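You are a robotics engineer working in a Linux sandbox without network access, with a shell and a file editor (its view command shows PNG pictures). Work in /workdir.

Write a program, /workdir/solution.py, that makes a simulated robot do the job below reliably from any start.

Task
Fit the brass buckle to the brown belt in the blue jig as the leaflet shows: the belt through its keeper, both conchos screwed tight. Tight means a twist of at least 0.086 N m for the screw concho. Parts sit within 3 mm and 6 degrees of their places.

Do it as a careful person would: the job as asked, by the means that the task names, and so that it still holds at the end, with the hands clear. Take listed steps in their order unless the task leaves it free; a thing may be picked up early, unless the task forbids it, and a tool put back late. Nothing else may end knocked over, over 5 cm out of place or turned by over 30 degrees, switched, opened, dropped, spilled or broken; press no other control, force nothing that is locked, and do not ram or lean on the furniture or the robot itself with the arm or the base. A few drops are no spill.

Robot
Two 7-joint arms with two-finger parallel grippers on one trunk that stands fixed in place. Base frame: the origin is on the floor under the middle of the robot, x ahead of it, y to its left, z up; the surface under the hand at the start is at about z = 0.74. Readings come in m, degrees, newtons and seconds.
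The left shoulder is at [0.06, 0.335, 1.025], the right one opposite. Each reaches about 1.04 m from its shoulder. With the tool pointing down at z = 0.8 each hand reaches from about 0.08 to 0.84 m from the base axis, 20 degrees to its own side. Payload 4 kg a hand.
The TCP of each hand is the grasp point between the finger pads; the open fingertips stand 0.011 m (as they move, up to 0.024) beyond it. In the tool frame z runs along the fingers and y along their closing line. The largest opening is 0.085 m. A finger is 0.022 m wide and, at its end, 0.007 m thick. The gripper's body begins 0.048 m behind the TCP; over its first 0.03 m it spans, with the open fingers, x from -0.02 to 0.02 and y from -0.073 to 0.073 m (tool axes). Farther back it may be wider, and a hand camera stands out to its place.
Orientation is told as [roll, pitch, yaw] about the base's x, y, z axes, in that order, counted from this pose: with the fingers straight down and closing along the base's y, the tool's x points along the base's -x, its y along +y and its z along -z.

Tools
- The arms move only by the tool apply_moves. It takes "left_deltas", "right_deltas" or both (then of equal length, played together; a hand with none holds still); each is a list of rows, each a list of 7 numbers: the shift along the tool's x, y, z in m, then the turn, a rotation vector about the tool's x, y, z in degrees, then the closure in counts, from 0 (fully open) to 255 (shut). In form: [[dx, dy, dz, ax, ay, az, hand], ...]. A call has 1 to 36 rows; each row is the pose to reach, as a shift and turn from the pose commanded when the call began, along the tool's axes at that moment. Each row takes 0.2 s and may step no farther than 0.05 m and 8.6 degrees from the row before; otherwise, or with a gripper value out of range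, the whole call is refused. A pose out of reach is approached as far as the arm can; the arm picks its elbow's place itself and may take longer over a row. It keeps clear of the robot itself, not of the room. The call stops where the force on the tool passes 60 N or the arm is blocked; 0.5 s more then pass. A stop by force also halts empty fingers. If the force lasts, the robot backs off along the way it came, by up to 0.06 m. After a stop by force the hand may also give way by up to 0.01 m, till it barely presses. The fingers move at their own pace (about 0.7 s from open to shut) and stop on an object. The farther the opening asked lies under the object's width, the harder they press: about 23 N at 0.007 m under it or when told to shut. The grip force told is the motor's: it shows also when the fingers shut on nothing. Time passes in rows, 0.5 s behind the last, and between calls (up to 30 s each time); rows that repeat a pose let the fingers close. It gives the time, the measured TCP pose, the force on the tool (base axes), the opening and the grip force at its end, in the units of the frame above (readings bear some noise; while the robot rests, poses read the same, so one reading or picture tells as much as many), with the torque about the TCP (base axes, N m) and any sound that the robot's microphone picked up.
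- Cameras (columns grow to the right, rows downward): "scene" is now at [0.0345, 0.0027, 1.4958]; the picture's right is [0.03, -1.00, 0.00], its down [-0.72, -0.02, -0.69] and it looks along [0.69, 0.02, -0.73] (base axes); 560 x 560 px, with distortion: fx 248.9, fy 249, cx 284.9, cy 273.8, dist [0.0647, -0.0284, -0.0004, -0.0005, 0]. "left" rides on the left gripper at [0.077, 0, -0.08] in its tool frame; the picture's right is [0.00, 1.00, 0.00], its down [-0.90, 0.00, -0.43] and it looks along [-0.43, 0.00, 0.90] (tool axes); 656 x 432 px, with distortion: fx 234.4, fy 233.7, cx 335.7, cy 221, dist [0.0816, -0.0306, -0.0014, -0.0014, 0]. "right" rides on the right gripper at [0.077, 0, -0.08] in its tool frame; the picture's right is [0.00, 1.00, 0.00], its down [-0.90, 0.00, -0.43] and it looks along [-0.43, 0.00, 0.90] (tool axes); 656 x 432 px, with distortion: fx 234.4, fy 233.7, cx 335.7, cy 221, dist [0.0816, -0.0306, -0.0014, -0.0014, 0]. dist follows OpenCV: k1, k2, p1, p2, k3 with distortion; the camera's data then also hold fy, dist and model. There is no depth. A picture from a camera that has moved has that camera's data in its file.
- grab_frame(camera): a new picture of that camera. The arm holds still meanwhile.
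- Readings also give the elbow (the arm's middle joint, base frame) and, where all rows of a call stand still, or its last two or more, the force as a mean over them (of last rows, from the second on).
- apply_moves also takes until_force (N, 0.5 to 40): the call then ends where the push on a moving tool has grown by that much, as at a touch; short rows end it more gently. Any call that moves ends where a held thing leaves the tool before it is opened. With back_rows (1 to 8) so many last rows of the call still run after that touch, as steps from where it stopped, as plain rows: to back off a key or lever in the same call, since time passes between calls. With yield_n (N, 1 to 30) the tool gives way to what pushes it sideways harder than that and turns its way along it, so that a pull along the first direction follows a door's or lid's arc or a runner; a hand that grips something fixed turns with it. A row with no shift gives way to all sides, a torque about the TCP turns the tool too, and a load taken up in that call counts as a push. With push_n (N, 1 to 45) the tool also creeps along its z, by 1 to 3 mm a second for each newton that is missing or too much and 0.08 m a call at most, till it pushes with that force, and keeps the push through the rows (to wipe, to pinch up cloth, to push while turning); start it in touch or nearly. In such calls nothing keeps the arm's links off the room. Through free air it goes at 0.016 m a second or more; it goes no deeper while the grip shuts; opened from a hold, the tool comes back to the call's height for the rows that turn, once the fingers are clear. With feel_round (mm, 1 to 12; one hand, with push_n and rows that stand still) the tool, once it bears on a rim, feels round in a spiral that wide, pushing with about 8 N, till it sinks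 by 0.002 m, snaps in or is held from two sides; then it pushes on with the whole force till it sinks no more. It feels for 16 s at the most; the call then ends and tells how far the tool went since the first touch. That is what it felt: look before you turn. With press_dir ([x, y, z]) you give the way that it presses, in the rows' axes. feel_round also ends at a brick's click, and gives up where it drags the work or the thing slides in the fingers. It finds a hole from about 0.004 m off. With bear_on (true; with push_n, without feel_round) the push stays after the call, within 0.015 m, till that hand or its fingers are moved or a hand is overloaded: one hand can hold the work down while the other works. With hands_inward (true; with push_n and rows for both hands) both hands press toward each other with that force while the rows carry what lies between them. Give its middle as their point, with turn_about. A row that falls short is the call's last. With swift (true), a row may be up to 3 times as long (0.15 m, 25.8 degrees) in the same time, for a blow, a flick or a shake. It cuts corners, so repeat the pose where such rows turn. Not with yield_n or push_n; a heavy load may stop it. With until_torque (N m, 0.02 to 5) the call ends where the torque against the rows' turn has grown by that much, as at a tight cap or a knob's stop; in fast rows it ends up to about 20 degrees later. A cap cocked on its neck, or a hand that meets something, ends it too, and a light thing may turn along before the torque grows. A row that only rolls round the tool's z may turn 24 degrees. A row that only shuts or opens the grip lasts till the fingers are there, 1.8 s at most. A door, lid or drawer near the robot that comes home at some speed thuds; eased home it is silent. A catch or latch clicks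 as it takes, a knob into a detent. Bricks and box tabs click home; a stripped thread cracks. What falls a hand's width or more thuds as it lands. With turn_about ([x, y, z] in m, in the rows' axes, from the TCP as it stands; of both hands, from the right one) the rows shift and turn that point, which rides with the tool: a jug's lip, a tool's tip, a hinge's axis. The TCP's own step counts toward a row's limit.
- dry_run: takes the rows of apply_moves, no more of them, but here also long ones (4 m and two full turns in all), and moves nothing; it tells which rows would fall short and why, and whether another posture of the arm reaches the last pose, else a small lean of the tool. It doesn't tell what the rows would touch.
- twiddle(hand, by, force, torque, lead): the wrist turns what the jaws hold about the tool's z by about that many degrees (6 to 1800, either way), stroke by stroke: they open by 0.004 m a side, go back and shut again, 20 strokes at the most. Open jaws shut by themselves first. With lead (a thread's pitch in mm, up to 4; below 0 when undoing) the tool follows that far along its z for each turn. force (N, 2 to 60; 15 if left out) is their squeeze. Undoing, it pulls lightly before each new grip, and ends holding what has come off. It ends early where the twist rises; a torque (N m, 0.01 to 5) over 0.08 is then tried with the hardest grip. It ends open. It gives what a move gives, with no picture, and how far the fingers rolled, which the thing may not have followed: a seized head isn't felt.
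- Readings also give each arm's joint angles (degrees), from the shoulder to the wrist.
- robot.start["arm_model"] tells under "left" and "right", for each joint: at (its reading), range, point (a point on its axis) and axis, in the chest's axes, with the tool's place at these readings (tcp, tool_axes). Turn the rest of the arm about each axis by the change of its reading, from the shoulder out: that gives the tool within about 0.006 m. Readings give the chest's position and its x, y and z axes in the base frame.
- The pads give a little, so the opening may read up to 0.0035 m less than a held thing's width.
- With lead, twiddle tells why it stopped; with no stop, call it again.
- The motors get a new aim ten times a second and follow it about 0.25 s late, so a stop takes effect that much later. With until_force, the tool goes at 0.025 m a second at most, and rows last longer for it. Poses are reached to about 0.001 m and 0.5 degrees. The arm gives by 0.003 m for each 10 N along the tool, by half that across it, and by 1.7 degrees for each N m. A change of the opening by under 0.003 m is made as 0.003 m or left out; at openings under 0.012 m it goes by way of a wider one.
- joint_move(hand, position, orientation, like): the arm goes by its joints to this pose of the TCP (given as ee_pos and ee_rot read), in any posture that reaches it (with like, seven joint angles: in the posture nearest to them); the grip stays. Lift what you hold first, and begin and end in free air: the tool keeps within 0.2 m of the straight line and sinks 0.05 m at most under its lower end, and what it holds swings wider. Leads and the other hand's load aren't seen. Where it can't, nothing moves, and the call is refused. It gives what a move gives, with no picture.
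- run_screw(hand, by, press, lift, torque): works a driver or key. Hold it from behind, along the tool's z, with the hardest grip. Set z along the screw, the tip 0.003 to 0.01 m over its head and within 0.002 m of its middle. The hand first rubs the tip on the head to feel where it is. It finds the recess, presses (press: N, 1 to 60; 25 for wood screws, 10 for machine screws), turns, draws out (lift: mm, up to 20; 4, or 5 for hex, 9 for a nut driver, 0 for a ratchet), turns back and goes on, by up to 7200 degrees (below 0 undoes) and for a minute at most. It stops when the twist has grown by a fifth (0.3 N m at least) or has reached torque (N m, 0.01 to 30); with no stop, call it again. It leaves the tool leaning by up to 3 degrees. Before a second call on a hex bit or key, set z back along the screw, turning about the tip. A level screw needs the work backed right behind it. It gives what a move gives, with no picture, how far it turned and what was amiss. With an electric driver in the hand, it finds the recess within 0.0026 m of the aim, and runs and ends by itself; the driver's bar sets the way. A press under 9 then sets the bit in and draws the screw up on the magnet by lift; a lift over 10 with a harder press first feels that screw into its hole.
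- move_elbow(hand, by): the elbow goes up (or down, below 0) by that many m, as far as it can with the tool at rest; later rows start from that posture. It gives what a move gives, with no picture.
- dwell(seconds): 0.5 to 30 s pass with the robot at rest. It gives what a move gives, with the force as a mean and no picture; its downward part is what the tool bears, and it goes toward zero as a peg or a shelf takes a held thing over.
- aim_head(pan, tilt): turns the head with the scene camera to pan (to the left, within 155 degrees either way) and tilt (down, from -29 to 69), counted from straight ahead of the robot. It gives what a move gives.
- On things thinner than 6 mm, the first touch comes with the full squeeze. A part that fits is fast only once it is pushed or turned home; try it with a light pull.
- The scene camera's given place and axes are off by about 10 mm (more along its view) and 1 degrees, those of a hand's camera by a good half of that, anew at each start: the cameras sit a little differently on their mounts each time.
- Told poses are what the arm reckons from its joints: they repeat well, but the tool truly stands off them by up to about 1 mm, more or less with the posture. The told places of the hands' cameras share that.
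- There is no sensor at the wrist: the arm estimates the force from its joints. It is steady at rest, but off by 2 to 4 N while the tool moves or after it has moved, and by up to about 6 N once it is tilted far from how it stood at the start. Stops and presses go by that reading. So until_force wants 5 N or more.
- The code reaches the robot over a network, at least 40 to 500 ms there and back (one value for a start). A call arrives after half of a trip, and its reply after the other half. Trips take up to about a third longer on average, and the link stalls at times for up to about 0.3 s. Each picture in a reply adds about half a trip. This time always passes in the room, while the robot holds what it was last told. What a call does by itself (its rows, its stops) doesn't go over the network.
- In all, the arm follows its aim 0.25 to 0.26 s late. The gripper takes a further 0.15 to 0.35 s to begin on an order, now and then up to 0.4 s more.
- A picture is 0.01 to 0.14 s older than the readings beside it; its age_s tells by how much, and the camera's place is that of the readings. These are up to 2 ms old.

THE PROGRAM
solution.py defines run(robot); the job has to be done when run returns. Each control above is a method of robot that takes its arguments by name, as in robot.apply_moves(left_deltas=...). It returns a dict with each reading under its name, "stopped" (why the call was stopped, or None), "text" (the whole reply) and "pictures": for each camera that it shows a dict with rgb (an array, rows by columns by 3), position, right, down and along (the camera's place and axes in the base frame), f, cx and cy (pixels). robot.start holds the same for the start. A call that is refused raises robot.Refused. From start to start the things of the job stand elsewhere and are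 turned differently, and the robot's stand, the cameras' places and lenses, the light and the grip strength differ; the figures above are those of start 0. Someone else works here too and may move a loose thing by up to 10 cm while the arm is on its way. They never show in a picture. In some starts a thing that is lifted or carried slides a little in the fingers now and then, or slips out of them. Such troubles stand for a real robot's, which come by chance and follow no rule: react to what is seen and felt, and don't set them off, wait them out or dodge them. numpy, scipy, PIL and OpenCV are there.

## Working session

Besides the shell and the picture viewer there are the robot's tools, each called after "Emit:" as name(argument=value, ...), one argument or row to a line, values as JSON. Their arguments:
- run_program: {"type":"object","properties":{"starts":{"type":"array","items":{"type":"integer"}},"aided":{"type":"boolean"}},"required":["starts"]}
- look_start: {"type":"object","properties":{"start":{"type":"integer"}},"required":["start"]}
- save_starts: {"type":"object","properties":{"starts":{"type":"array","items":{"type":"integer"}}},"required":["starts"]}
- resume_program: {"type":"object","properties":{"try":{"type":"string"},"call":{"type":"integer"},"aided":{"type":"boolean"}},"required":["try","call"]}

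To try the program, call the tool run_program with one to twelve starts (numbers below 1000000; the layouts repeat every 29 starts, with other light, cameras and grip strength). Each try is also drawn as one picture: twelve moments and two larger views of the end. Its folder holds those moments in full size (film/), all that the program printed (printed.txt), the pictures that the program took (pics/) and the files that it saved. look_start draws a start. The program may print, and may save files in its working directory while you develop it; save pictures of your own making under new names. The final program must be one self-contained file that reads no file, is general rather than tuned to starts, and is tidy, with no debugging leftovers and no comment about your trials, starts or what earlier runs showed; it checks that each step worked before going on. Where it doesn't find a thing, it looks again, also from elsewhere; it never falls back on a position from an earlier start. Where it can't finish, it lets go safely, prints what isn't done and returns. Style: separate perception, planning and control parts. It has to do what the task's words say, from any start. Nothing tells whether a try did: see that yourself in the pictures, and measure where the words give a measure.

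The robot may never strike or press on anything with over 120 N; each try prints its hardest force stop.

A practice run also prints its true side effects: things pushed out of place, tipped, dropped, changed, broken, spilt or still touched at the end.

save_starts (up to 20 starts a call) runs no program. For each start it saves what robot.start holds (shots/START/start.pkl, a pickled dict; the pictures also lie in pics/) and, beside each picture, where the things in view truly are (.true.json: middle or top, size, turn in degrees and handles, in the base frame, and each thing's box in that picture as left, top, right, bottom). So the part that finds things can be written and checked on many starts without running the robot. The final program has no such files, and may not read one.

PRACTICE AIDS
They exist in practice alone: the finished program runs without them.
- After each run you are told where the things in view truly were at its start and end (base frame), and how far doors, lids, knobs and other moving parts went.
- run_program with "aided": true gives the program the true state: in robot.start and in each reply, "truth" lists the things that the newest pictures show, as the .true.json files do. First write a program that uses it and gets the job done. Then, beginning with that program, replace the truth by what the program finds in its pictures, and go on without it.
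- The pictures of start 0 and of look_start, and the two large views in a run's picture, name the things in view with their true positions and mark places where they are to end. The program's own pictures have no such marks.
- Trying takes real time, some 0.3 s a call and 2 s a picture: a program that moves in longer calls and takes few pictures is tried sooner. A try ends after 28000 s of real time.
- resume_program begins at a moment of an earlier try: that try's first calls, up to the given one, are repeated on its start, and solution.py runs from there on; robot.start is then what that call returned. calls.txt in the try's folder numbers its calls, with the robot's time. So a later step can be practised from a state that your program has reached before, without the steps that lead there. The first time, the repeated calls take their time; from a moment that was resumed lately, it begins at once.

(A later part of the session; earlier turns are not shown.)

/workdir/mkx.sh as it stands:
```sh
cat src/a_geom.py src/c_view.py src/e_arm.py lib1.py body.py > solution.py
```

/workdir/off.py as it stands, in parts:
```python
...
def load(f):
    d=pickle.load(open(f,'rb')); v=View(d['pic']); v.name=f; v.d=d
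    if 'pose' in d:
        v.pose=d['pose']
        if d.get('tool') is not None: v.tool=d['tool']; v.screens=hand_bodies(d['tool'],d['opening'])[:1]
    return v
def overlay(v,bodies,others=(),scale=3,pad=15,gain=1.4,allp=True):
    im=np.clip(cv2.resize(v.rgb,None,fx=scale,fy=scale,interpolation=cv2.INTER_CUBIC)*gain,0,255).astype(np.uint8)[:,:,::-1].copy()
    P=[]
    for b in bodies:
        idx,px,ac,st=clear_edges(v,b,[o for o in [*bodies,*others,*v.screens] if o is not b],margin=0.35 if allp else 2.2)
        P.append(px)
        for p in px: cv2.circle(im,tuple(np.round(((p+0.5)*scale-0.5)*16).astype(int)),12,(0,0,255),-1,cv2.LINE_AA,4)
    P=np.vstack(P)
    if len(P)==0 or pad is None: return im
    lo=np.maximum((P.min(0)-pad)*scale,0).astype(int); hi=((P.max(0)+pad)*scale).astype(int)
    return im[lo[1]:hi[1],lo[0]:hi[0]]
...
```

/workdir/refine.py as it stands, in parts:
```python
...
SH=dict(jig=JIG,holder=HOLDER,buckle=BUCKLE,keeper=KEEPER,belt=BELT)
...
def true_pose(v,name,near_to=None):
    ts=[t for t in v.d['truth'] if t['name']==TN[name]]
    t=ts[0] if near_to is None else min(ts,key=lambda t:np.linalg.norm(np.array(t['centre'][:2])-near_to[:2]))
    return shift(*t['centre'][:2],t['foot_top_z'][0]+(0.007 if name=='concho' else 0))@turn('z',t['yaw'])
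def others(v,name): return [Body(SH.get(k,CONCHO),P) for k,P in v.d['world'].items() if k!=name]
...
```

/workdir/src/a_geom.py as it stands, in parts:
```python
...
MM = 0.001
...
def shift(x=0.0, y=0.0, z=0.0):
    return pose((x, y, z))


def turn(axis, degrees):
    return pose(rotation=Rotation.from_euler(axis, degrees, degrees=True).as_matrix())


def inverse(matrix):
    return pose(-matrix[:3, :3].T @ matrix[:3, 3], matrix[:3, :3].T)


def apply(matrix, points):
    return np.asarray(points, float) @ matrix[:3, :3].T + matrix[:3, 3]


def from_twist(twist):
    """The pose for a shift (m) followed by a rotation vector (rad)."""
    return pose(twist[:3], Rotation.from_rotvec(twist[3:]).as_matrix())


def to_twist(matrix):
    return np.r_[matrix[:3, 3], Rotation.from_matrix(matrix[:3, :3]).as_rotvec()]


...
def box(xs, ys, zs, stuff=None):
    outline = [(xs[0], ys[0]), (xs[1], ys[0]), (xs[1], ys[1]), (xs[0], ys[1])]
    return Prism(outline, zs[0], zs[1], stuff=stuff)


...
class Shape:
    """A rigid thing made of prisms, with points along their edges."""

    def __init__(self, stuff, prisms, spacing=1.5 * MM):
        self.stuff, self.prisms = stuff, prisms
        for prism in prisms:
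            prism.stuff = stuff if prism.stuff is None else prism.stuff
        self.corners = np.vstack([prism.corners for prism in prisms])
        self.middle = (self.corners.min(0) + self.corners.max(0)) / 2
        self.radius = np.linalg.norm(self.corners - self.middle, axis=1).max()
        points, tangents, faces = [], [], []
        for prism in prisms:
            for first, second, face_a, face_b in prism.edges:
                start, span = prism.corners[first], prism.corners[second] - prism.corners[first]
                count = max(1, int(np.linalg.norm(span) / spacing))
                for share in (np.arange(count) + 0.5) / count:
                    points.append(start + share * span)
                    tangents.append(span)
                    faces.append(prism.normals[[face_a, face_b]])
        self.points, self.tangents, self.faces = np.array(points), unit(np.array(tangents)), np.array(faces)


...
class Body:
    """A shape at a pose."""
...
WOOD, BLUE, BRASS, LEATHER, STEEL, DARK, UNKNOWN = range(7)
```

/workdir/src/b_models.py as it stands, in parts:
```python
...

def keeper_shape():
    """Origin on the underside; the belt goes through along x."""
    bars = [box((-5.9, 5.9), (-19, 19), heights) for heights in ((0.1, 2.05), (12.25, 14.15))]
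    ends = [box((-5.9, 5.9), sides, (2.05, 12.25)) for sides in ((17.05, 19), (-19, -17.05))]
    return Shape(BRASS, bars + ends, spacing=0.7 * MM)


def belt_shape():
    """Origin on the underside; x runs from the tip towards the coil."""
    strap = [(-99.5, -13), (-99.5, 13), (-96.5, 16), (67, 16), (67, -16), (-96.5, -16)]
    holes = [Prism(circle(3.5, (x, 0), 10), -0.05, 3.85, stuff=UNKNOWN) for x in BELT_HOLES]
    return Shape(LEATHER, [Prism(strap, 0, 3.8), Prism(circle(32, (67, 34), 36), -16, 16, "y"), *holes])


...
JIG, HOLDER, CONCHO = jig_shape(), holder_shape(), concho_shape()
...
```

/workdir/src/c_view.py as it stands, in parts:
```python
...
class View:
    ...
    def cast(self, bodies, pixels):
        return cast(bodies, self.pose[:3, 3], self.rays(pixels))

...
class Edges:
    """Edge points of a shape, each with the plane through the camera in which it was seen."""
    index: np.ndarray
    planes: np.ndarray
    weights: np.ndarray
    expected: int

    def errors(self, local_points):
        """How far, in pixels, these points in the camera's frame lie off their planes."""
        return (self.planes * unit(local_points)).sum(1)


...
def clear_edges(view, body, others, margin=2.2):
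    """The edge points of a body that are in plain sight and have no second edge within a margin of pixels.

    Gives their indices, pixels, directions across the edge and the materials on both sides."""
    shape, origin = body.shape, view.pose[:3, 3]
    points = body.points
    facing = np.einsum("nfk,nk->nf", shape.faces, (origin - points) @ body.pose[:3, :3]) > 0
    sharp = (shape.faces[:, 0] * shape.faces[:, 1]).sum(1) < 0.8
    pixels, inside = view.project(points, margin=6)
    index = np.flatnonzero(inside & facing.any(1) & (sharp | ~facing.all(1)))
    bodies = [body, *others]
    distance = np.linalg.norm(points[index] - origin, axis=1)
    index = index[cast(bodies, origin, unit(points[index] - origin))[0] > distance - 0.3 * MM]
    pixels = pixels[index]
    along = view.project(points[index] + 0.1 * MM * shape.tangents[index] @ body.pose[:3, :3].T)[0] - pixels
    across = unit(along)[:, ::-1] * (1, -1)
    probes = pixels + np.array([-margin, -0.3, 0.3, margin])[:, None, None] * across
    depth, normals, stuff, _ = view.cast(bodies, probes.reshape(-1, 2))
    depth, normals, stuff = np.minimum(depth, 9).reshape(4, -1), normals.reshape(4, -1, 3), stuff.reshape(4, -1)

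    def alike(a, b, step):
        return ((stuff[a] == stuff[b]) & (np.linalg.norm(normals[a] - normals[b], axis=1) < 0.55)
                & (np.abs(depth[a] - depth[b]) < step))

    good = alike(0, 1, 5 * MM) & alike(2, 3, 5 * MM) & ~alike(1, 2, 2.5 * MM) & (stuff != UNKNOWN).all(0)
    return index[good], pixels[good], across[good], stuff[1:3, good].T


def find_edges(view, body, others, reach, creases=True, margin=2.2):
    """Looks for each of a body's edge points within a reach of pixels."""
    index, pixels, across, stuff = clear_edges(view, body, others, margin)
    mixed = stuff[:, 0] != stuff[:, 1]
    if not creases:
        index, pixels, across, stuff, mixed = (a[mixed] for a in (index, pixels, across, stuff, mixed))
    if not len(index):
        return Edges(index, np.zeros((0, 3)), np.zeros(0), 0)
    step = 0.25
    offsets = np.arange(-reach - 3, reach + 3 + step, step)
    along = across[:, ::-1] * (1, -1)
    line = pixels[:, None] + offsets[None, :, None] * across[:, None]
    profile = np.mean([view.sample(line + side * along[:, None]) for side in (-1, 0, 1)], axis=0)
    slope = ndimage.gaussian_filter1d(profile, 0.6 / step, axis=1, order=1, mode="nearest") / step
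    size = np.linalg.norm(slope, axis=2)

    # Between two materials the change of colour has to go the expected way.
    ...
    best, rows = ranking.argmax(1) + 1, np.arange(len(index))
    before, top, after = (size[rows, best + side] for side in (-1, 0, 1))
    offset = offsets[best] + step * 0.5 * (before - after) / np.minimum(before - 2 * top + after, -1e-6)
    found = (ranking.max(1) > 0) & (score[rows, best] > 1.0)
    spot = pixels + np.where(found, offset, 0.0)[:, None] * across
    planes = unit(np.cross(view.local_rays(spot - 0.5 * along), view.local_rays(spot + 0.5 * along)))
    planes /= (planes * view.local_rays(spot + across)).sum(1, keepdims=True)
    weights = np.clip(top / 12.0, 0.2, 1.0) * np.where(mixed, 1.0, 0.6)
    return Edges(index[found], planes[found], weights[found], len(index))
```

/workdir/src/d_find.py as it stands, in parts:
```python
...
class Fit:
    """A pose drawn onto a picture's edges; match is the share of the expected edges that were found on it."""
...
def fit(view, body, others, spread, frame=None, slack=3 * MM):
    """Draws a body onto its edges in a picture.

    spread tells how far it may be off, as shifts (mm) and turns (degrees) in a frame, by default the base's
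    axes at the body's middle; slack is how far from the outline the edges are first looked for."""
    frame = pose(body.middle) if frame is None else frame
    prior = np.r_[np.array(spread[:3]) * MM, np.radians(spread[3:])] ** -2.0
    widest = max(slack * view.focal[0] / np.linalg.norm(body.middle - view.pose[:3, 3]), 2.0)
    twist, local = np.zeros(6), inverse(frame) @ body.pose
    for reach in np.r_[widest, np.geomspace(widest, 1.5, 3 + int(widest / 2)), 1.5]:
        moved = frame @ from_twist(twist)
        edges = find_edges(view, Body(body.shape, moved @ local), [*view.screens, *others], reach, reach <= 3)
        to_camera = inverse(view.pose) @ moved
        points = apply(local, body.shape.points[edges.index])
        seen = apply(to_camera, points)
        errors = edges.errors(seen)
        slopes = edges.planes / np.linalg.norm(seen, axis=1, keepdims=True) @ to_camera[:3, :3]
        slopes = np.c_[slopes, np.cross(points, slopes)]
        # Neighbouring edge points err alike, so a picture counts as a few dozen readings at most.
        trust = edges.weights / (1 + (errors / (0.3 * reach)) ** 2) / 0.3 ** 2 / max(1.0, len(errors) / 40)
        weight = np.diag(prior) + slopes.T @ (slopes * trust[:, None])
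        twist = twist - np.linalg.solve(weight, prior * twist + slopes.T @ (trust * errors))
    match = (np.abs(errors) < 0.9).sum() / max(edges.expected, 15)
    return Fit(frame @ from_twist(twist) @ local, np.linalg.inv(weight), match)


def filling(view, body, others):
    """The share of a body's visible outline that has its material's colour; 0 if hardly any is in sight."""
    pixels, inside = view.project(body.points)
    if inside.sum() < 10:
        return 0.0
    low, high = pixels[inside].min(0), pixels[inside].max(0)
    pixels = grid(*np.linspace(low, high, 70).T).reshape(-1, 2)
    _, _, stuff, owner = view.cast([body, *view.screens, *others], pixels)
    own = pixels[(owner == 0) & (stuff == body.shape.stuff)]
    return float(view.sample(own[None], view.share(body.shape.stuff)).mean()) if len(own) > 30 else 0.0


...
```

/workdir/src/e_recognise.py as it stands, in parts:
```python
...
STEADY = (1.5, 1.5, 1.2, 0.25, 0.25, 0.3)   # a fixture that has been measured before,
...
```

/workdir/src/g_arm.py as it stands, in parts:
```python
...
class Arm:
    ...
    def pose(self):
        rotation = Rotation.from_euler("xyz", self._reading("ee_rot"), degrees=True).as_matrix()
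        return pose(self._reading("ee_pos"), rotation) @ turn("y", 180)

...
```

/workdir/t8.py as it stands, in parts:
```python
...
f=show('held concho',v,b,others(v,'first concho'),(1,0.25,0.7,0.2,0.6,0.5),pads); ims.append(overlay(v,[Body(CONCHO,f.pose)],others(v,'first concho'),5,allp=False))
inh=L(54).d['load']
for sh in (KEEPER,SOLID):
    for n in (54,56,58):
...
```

View /workdir/v/m.png

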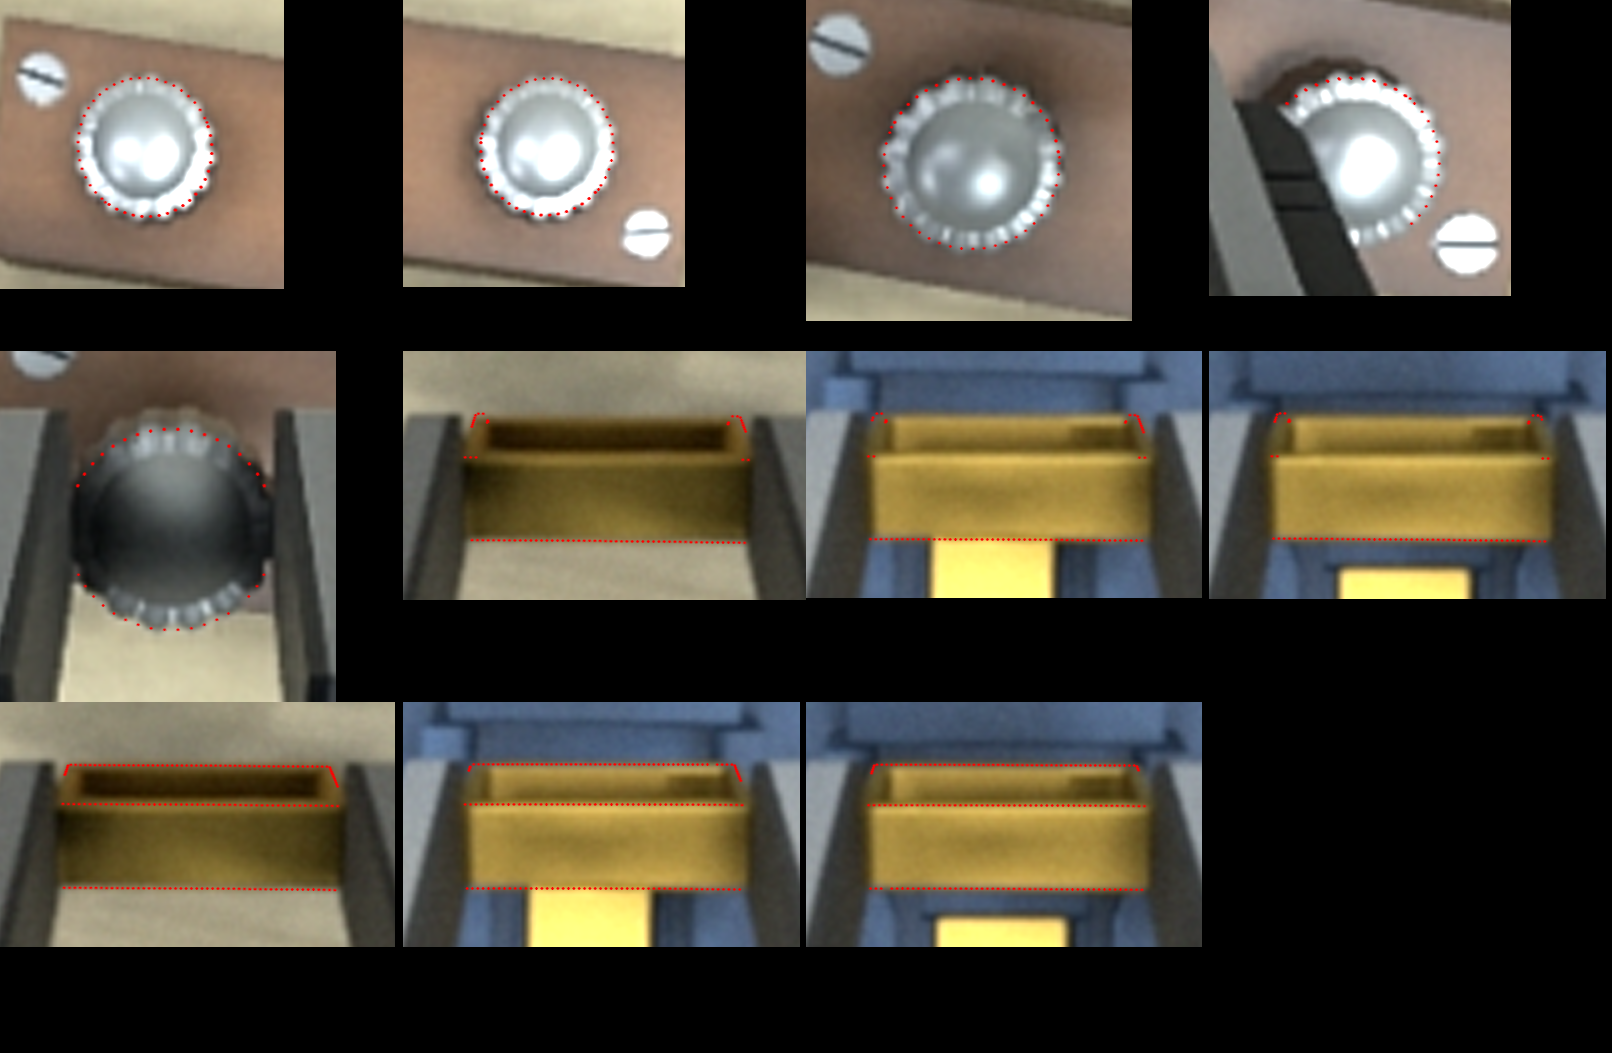

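```bash
cd /workdir && python3 - <<'E'
p='src/b_models.py'; s=open(p).read()
a=s.index('def keeper_shape'); b=s.index('def belt_shape')
s=s[:a]+'''def keeper_shape():
    """Origin on the underside; the belt goes through along x.  From above, its opening shows only more brass."""
    return Shape(BRASS, [box((-5.9, 5.9), (-19, 19), (0.1, 14.15))], spacing=0.7 * MM, creases=False)


'''+s[b:]
open(p,'w').write(s)
p='src/a_geom.py'; s=open(p).read()
s=s.replace('''    """A rigid thing made of prisms, with points along their edges."""

    def __init__(self, stuff, prisms, spacing=1.5 * MM):
        self.stuff, self.prisms = stuff, prisms
''','''    """A rigid thing made of prisms, with points along their edges; creases tells if inner edges can be trusted."""

    def __init__(self, stuff, prisms, spacing=1.5 * MM, creases=True):
        self.stuff, self.prisms, self.creases = stuff, prisms, creases
''')
open(p,'w').write(s)
p='src/c_view.py'; s=open(p).read()
s=s.replace("    if not creases:\n","    if not (creases and body.shape.creases):\n")
open(p,'w').write(s)
E
sed -i 's/for sh in (KEEPER,SOLID)/for sh in (KEEPER,)/' t8.py; python3 t8.py | tail -8; grep -n "" runs/014_start0/printed.txt | cut -c1-200 | tail -30; cat runs/017_start0/printed.txt | grep -E "^#(3[3-9]|4[0-4])|fit.*buckle" | cut -c1-200
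```

```text
keeper 54 0.9 126 [-1.2  0.4 -2.6  0.1  2.  -0.2]
   wide 0.92 118 [-0.1  0.1  0.7 -0.   6.9 -0.2]
keeper 56 0.98 95 [-0.6  0.1 -1.2 -0.   1.3  0.1]
   wide 0.98 97 [-0.3  0.2 -0.3 -0.   3.2  0.1]
keeper 58 1.0 112 [-0.5 -0.  -1.5 -0.   1.5 -0.1]
   wide 1.0 109 [ 0.  -0.1  0.3 -0.1  4.2 -0.1]
table 47 0.86 104 [ 1.9  1.1 -0.7 -0.   0.   0. ]
table 49 0.83 177 [-0.1  1.2 -2.4 -0.   0.2  0.1]
87:428 r back [702.5, 39.1, 795.7] [-0.1, 22.1, -110.1] err [-0.8, 0.1, 0.2] F [1.6, 1.4, 1.4] T [-0.27, 0.22, -0.03] o 0.0316 0.0
88:429 r jaw [703.1, 38.4, 795.5] [-0.1, 22.1, -110.2] err [-0.2, -0.6, 0.0] F [2.4, -0.2, 0.5] T [-0.14, 0.2, -0.04] o 0.0216 23.0
89:432 r turn [699.5, 43.4, 795.6] [0.1, 22.0, 170.0] err [-1.6, 0.6, 0.1] F [-1.1, -1.2, 2.1] T [-0.15, 0.11, -0.12] o 0.022 22.7
90:     [([0.705, 0.042, 0.77], 77.0, 0, [0.761, 0.779])]
91:433 r jaw [700.3, 43.5, 795.2] [0.1, 22.0, 170.0] err [-0.8, 0.7, -0.3] F [0.9, 0.6, 0.6] T [-0.08, 0.2, -0.25] o 0.0316 0.1
92:436 r back [702.8, 39.1, 794.7] [0.0, 22.1, -110.3] err [-0.5, 0.1, -0.8] F [1.7, 1.1, 0.9] T [-0.13, 0.21, -0.09] o 0.0316 0.1
93:438 r jaw [703.2, 38.9, 795.1] [0.2, 22.1, -110.2] err [-0.1, -0.1, -0.4] F [2.2, 0.6, 1.9] T [-0.24, 0.19, -0.08] o 0.0216 22.9
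94:440 r turn [699.3, 43.4, 795.2] [0.5, 21.8, 170.0] err [-1.8, 0.6, -0.3] F [-0.4, -0.4, 1.5] T [-0.04, 0.28, -0.03] o 0.022 23.1
95:     [([0.705, 0.042, 0.77], 76.0, 0, [0.761, 0.779])]
96:442 r jaw [700.3, 43.4, 794.9] [0.1, 22.1, 169.9] err [-0.8, 0.6, -0.6] F [1.0, 1.3, 1.6] T [-0.11, 0.23, -0.13] o 0.0316 0.0
97:444 r back [702.0, 39.3, 794.7] [0.1, 22.2, -110.0] err [-1.3, 0.3, -0.8] F [1.3, 0.8, 1.9] T [-0.16, 0.26, -0.18] o 0.0316 0.1
98:445 r jaw [703.1, 38.7, 795.7] [0.1, 22.2, -110.1] err [-0.2, -0.3, 0.2] F [0.9, -1.4, 3.8] T [-0.17, 0.24, -0.18] o 0.0216 22.8
99:448 r turn [699.6, 43.3, 795.2] [0.1, 22.1, 170.2] err [-1.5, 0.5, -0.3] F [-1.5, -1.1, 2.0] T [-0.07, 0.1, -0.05] o 0.022 22.6
100:     [([0.705, 0.042, 0.77], 76.0, 0, [0.761, 0.779])]
101:450 r jaw [700.1, 43.5, 794.9] [0.1, 22.1, 169.6] err [-1.0, 0.7, -0.6] F [0.0, 1.6, 1.4] T [-0.22, 0.11, -0.19] o 0.0316 0.0
102:452 r back [702.6, 38.4, 794.4] [0.3, 21.9, -109.9] err [-0.7, -0.6, -1.1] F [0.8, 1.1, 0.8] T [-0.14, 0.15, -0.11] o 0.0316 0.1
103:454 r jaw [703.0, 38.8, 794.9] [0.4, 22.0, -110.0] err [-0.3, -0.2, -0.6] F [3.2, 1.8, 1.6] T [-0.24, 0.25, 0.0] o 0.0216 22.3
104:456 r turn [699.8, 43.0, 795.0] [0.3, 22.0, 170.3] err [-1.3, 0.2, -0.5] F [0.3, -0.7, 0.9] T [-0.14, 0.08, -0.06] o 0.022 23.2
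105:     [([0.705, 0.042, 0.77], 75.0, 0, [0.761, 0.779])]
106:458 r jaw [699.8, 43.2, 795.0] [0.3, 22.0, 169.7] err [-1.3, 0.4, -0.5] F [0.1, 0.4, 0.6] T [0.01, -0.01, -0.17] o 0.0324 0.0
107:460 r back [702.8, 38.7, 794.2] [0.1, 22.0, -110.1] err [-0.5, -0.3, -1.3] F [1.5, 1.1, 0.3] T [-0.2, 0.24, -0.04] o 0.0324 0.0
108:462 r mid [701.0, 40.2, 795.3] [-0.3, 22.2, -145.3] err [-0.7, -0.0, -0.2] F [0.8, 0.7, 1.0] T [-0.09, 0.13, -0.23] o 0.0324 0.0
109:475 r tw 0.12 [702.9, 39.2, 795.9] [-7.0, 21.1, -165.3] err [0.0, 0.0, 0.0] F [1.4, 1.1, 1.4] T [-0.13, 0.32, -0.18] o 0.0324 0.0 fingers rolled: 11.0 strokes: 2 stopped: the twist at the wrist ro
110:     [([0.705, 0.042, 0.77], 75.0, 0, [0.761, 0.779])]
111:490 r tw 0.12 [701.1, 37.7, 803.0] [-6.6, 21.3, -165.4] err [0.0, 0.0, 0.0] F [1.3, 0.8, 2.3] T [-0.01, 0.32, -0.15] o 0.0 13.2 fingers rolled: 0.0 strokes: 1 stopped: the grip shut on nothing
112:     [([0.705, 0.042, 0.77], 76.0, 0, [0.761, 0.779])]
113:   TRUTH brass buckle [0.705, 0.052, 0.765] -90.0 0 [0.76, 0.769]
114:   TRUTH drilled belt strap [0.706, -0.03, 0.797] -89.0 0 [0.764, 0.83]
115:   TRUTH screw concho [0.705, -0.002, 0.77] 52.0 0 [0.761, 0.779]
116:   TRUTH screw concho [0.705, 0.042, 0.77] 76.0 0 [0.761, 0.779]
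     fit  buckle m0.95 c0.97 [561.0, 200.0, 739.3] h-167.0 t0.0 moved 1.1/0.3 | true [0.561, 0.2] z0.74 h-167.0 t0
     fit  buckle m0.91 c0.97 [561.1, 200.2, 739.5] h-167.0 t0.1 moved 0.5/0.1 | true [0.561, 0.2] z0.74 h-167.0 t0
#33 89s l lay_in.fetch.pick.move [597.7, 209.3, 791.3] [-0.2, 11.9, 12.9] j[33, 74, 135] F[0.6, -0.2, 1.0] o64.4/0
#34 92s l lay_in.fetch.pick.take.feel [598.0, 208.5, 764.1] [-0.1, 12.4, 12.9] j[34, 72, 135] F[-0.8, -1.2, 0.0] o64.4/0
#35 94s l lay_in.fetch.pick.take.set_jaw [597.9, 208.6, 764.2] [-0.1, 12.3, 12.9] j[34, 72, 135] F[-1.1, -1.0, 0.0] o46.0/23
#36 95s l lay_in.fetch.pick.take.move [598.0, 208.5, 782.4] [-0.1, 12.3, 12.9] j[33, 73, 136] F[-0.3, 0.5, -2.1] o46.0/23
#37 LOOK left lay_in.fetch.pick.take.check_load
     fit  buckle m0.80 c0.97 [560.9, 200.5, 758.1] h-167.0 t0.3 moved 0.6/0.5 | true [0.561, 0.2] z0.758 h-167.0 t0
#38 100s l lay_in.carry.travel [705.8, 89.8, 806.3] [-0.8, 12.1, 89.8] j[16, 66, 67] F[0.0, -1.1, -1.2] o46.0/23
#39 LOOK left lay_in.line_up.check_load
     fit  buckle m0.86 c0.95 [706.1, 52.3, 781.2] h-89.7 t0.6 moved 0.9/0.2 | true [0.705, 0.052] z0.781 h-90.0 t1
#40 104s l lay_in.line_up.move [705.7, 90.2, 793.9] [-0.2, 12.5, 89.9] j[16, 65, 67] F[0.3, 0.2, -1.2] o46.0/23
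#41 LOOK left lay_in.line_up.check_load
     fit  buckle m0.88 c0.96 [705.4, 52.5, 768.8] h-89.7 t0.2 moved 0.3/0.1 | true [0.705, 0.052] z0.769 h-90.0 t0
#42 108s l lay_in.lower.feel [706.4, 89.2, 784.4] [-0.1, 12.5, 89.9] j[16, 65, 67] F[-0.9, 1.6, 3.4] o46.0/23
#43 111s l lay_in.release.let_go.set_jaw [706.0, 90.5, 784.1] [-0.1, 12.5, 89.9] j[16, 65, 67] F[0.3, 0.6, -0.9] o55.6/0
#44 113s l lay_in.inspect.move [706.0, 89.9, 815.0] [-0.2, 12.5, 89.8] j[15, 68, 67] F[1.3, 0.5, -0.2] o55.6/0
     fit  buckle m0.95 c0.97 [706.1, 51.8, 758.7] h-89.9 t0.4 moved 0.8/0.6 | true [0.705, 0.051] z0.76 h-90.0 t0
```

```bash
cd /workdir && python3 - <<'E'
p='src/c_view.py'; s=open(p).read()
s=s.replace('''    """Edge points of a shape, each with the plane through the camera in which it was seen."""
    index: np.ndarray
    planes: np.ndarray
    weights: np.ndarray
''','''    """Edge points of a shape, each with the plane through the camera in which it was seen.

    outward is 1 or -1 for the side of that plane that lies off the shape, and 0 for an inner edge."""
    index: np.ndarray
    planes: np.ndarray
    outward: np.ndarray
    weights: np.ndarray
''')
s=s.replace('''    Gives their indices, pixels, directions across the edge and the materials on both sides."""''','''    Gives their indices, pixels, directions across the edge, outward sides and the materials on both sides."""''')
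s=s.replace("    depth, normals, stuff, _ = view.cast(bodies, probes.reshape(-1, 2))\n","    depth, normals, stuff, owner = view.cast(bodies, probes.reshape(-1, 2))\n    own = (owner == 0).astype(int).reshape(4, -1)\n")
s=s.replace("    return index[good], pixels[good], across[good], stuff[1:3, good].T","    return index[good], pixels[good], across[good], (own[1] - own[2])[good], stuff[1:3, good].T")
a=s.index("    index, pixels, across, stuff = clear_edges"); b=s.index("    step = 0.25")
s=s[:a]+'''    edges = clear_edges(view, body, others, margin)
    if not (creases and body.shape.creases):
        edges = [array[edges[-1][:, 0] != edges[-1][:, 1]] for array in edges]
    index, pixels, across, outward, stuff = edges
    if not len(index):
        return Edges(index, np.zeros((0, 3)), outward, np.zeros(0), 0)
    mixed = stuff[:, 0] != stuff[:, 1]
'''+s[b:]
s=s.replace("Edges(index[found], planes[found], weights[found], len(index))","Edges(index[found], planes[found], outward[found], weights[found], len(index))")
open(p,'w').write(s)
p='src/d_find.py'; s=open(p).read()
a=s.index("    frame = pose(body.middle) if frame is None"); b=s.index("def filling")
s=s[:a]+'''    frame = pose(body.middle) if frame is None else frame
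    # The last unknown is by how many pixels blur and glare make the outline swell.
    prior = np.r_[np.array(spread[:3]) * MM, np.radians(spread[3:]), 0.3] ** -2.0
    widest = max(slack * view.focal[0] / np.linalg.norm(body.middle - view.pose[:3, 3]), 2.0)
    state, local = np.zeros(7), inverse(frame) @ body.pose
    for reach in np.r_[widest, np.geomspace(widest, 1.5, 3 + int(widest / 2)), 1.5]:
        moved = frame @ from_twist(state[:6])
        edges = find_edges(view, Body(body.shape, moved @ local), [*view.screens, *others], reach, reach <= 3)
        to_camera = inverse(view.pose) @ moved
        points = apply(local, body.shape.points[edges.index])
        seen = apply(to_camera, points)
        errors = edges.errors(seen) + state[6] * edges.outward
        slopes = edges.planes / np.linalg.norm(seen, axis=1, keepdims=True) @ to_camera[:3, :3]
        slopes = np.c_[slopes, np.cross(points, slopes), edges.outward]
        # Neighbouring edge points err alike, so a picture counts as a few dozen readings at most.
        trust = edges.weights / (1 + (errors / (0.3 * reach)) ** 2) / 0.3 ** 2 / max(1.0, len(errors) / 40)
        weight = np.diag(prior) + slopes.T @ (slopes * trust[:, None])
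        state = state - np.linalg.solve(weight, prior * state + slopes.T @ (trust * errors))
    match = (np.abs(errors) < 0.9).sum() / max(edges.expected, 15)
    return Fit(frame @ from_twist(state[:6]) @ local, np.linalg.inv(weight)[:6, :6], match)


'''+s[b:]
open(p,'w').write(s)
s=open('off.py').read().replace("idx,px,ac,st=clear_edges","idx,px,ac,ow,st=clear_edges"); open('off.py','w').write(s)
p='src/b_models.py'; s=open(p).read()
s=s.replace("box((-5.9, 5.9), (-19, 19), (0.1, 14.15))","box((-6, 6), (-19.15, 19.15), (0, 14.3))")
open(p,'w').write(s)
E
python3 t8.py | tail -13
cat > t9.py <<'E'
from refine import *
def L(n): return load(f'runs/017_start0/v{n:03d}.pkl')
for n,name in ((45,'buckle'),(63,'buckle'),(95,'belt'),(95,'buckle'),(95,'keeper'),(30,'buckle'),(32,'buckle'),(70,'belt'),(72,'belt')):
    v=L(n); P=true_pose(v,name); f=fit(v,Body(SH[name],P),others(v,name),(2,2,1.5,1.5,1.5,2))
    print(n,name,round(f.match,2),(to_twist(inverse(P)@f.pose)*U).round(1))
for n in (39,41,45,56,58,63,79,84,90,95):
    v=L(n); P=shift(.705,0,.74)@turn('z',-90); f=fit(v,Body(JIG,P),others(v,'jig'),STEADY,P,2*MM)
    print(n,'jig',round(f.match,2),(to_twist(inverse(P)@f.pose)*U).round(1))
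E
python3 t9.py
```

```text
concho 67 1.0 70 [-0.3 -0.   0.   0.  -0.   0. ]
concho 67 1.0 70 [-0.1  0.3 -0.  -0.   0.   0. ]
concho 97 0.96 70 [ 0.2  0.1 -0.   0.   0.  -0. ]
concho 97 0.87 38 [-0.2  0.4  0.  -0.   0.   0. ]
held concho 0.6 52 [-0.1 -0.3 -0.  -0.1 -0.1  0.1]
keeper 54 0.92 117 [ 0.1  0.2 -0.5  0.   0.5 -0.2]
   wide 0.84 117 [-0.5  0.1  0.2  0.   7.6 -0.3]
keeper 56 0.98 94 [ 0.   0.  -0.4 -0.   0.3  0.1]
   wide 0.98 95 [-0.8  0.1 -1.2 -0.   3.6  0.1]
keeper 58 1.0 105 [ 0.1 -0.1 -0.4 -0.   0.3 -0.1]
   wide 1.0 106 [-0.3 -0.1 -0.3 -0.1  4.9 -0.1]
table 47 0.85 105 [ 1.8  1.1 -0.1 -0.   0.   0.1]
table 49 0.84 179 [ 1.3  1.1  0.6 -0.1  0.1  0.8]
45 buckle 0.94 [-0.7  1.1 -0.9 -0.2  0.1  0.1]
63 buckle 0.94 [-0.8  0.9 -0.6 -0.3 -0.1  0.2]
95 belt 0.97 [ 0.3 -1.1 -1.   0.1 -0.   0.4]
95 buckle 0.96 [-0.1 -1.1 -0.3  0.4 -0.1  0.3]
95 keeper 0.97 [-0.3 -1.2 -0.3  0.   0.7  0.1]
30 buckle 0.96 [ 0.   0.1 -0.9  0.7  0.1 -0. ]
32 buckle 0.91 [-0.1 -0.1 -0.7  0.1  0.3 -0. ]
70 belt 0.95 [ 0.2 -1.1 -1.2 -0.2  0.2 -0.2]
72 belt 0.95 [ 0.1 -1.1 -1.6 -0.   0.3 -0.1]
39 jig 0.74 [-1.   0.8 -0.4  0.1 -0.   0.1]
41 jig 0.67 [-1.   0.7 -0.5 -0.  -0.   0.1]
45 jig 0.91 [-1.   0.8 -0.2  0.1 -0.1  0.1]
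56 jig 0.85 [-0.7  0.4 -0.1  0.1  0.1  0.1]
58 jig 0.79 [-0.7  0.3 -0.2  0.   0.2  0.1]
63 jig 0.91 [-0.8  0.7 -0.   0.1 -0.1  0.1]
79 jig 0.73 [-1.3 -1.2 -0.8  0.  -0.1  0.2]
84 jig 0.89 [-1.1 -1.3 -0.8  0.  -0.1  0.2]
90 jig 0.81 [-0.2 -1.1 -0.1  0.1 -0.1  0.2]
95 jig 0.93 [-0.4 -1.2 -0.2 -0.  -0.1  0.2]
```

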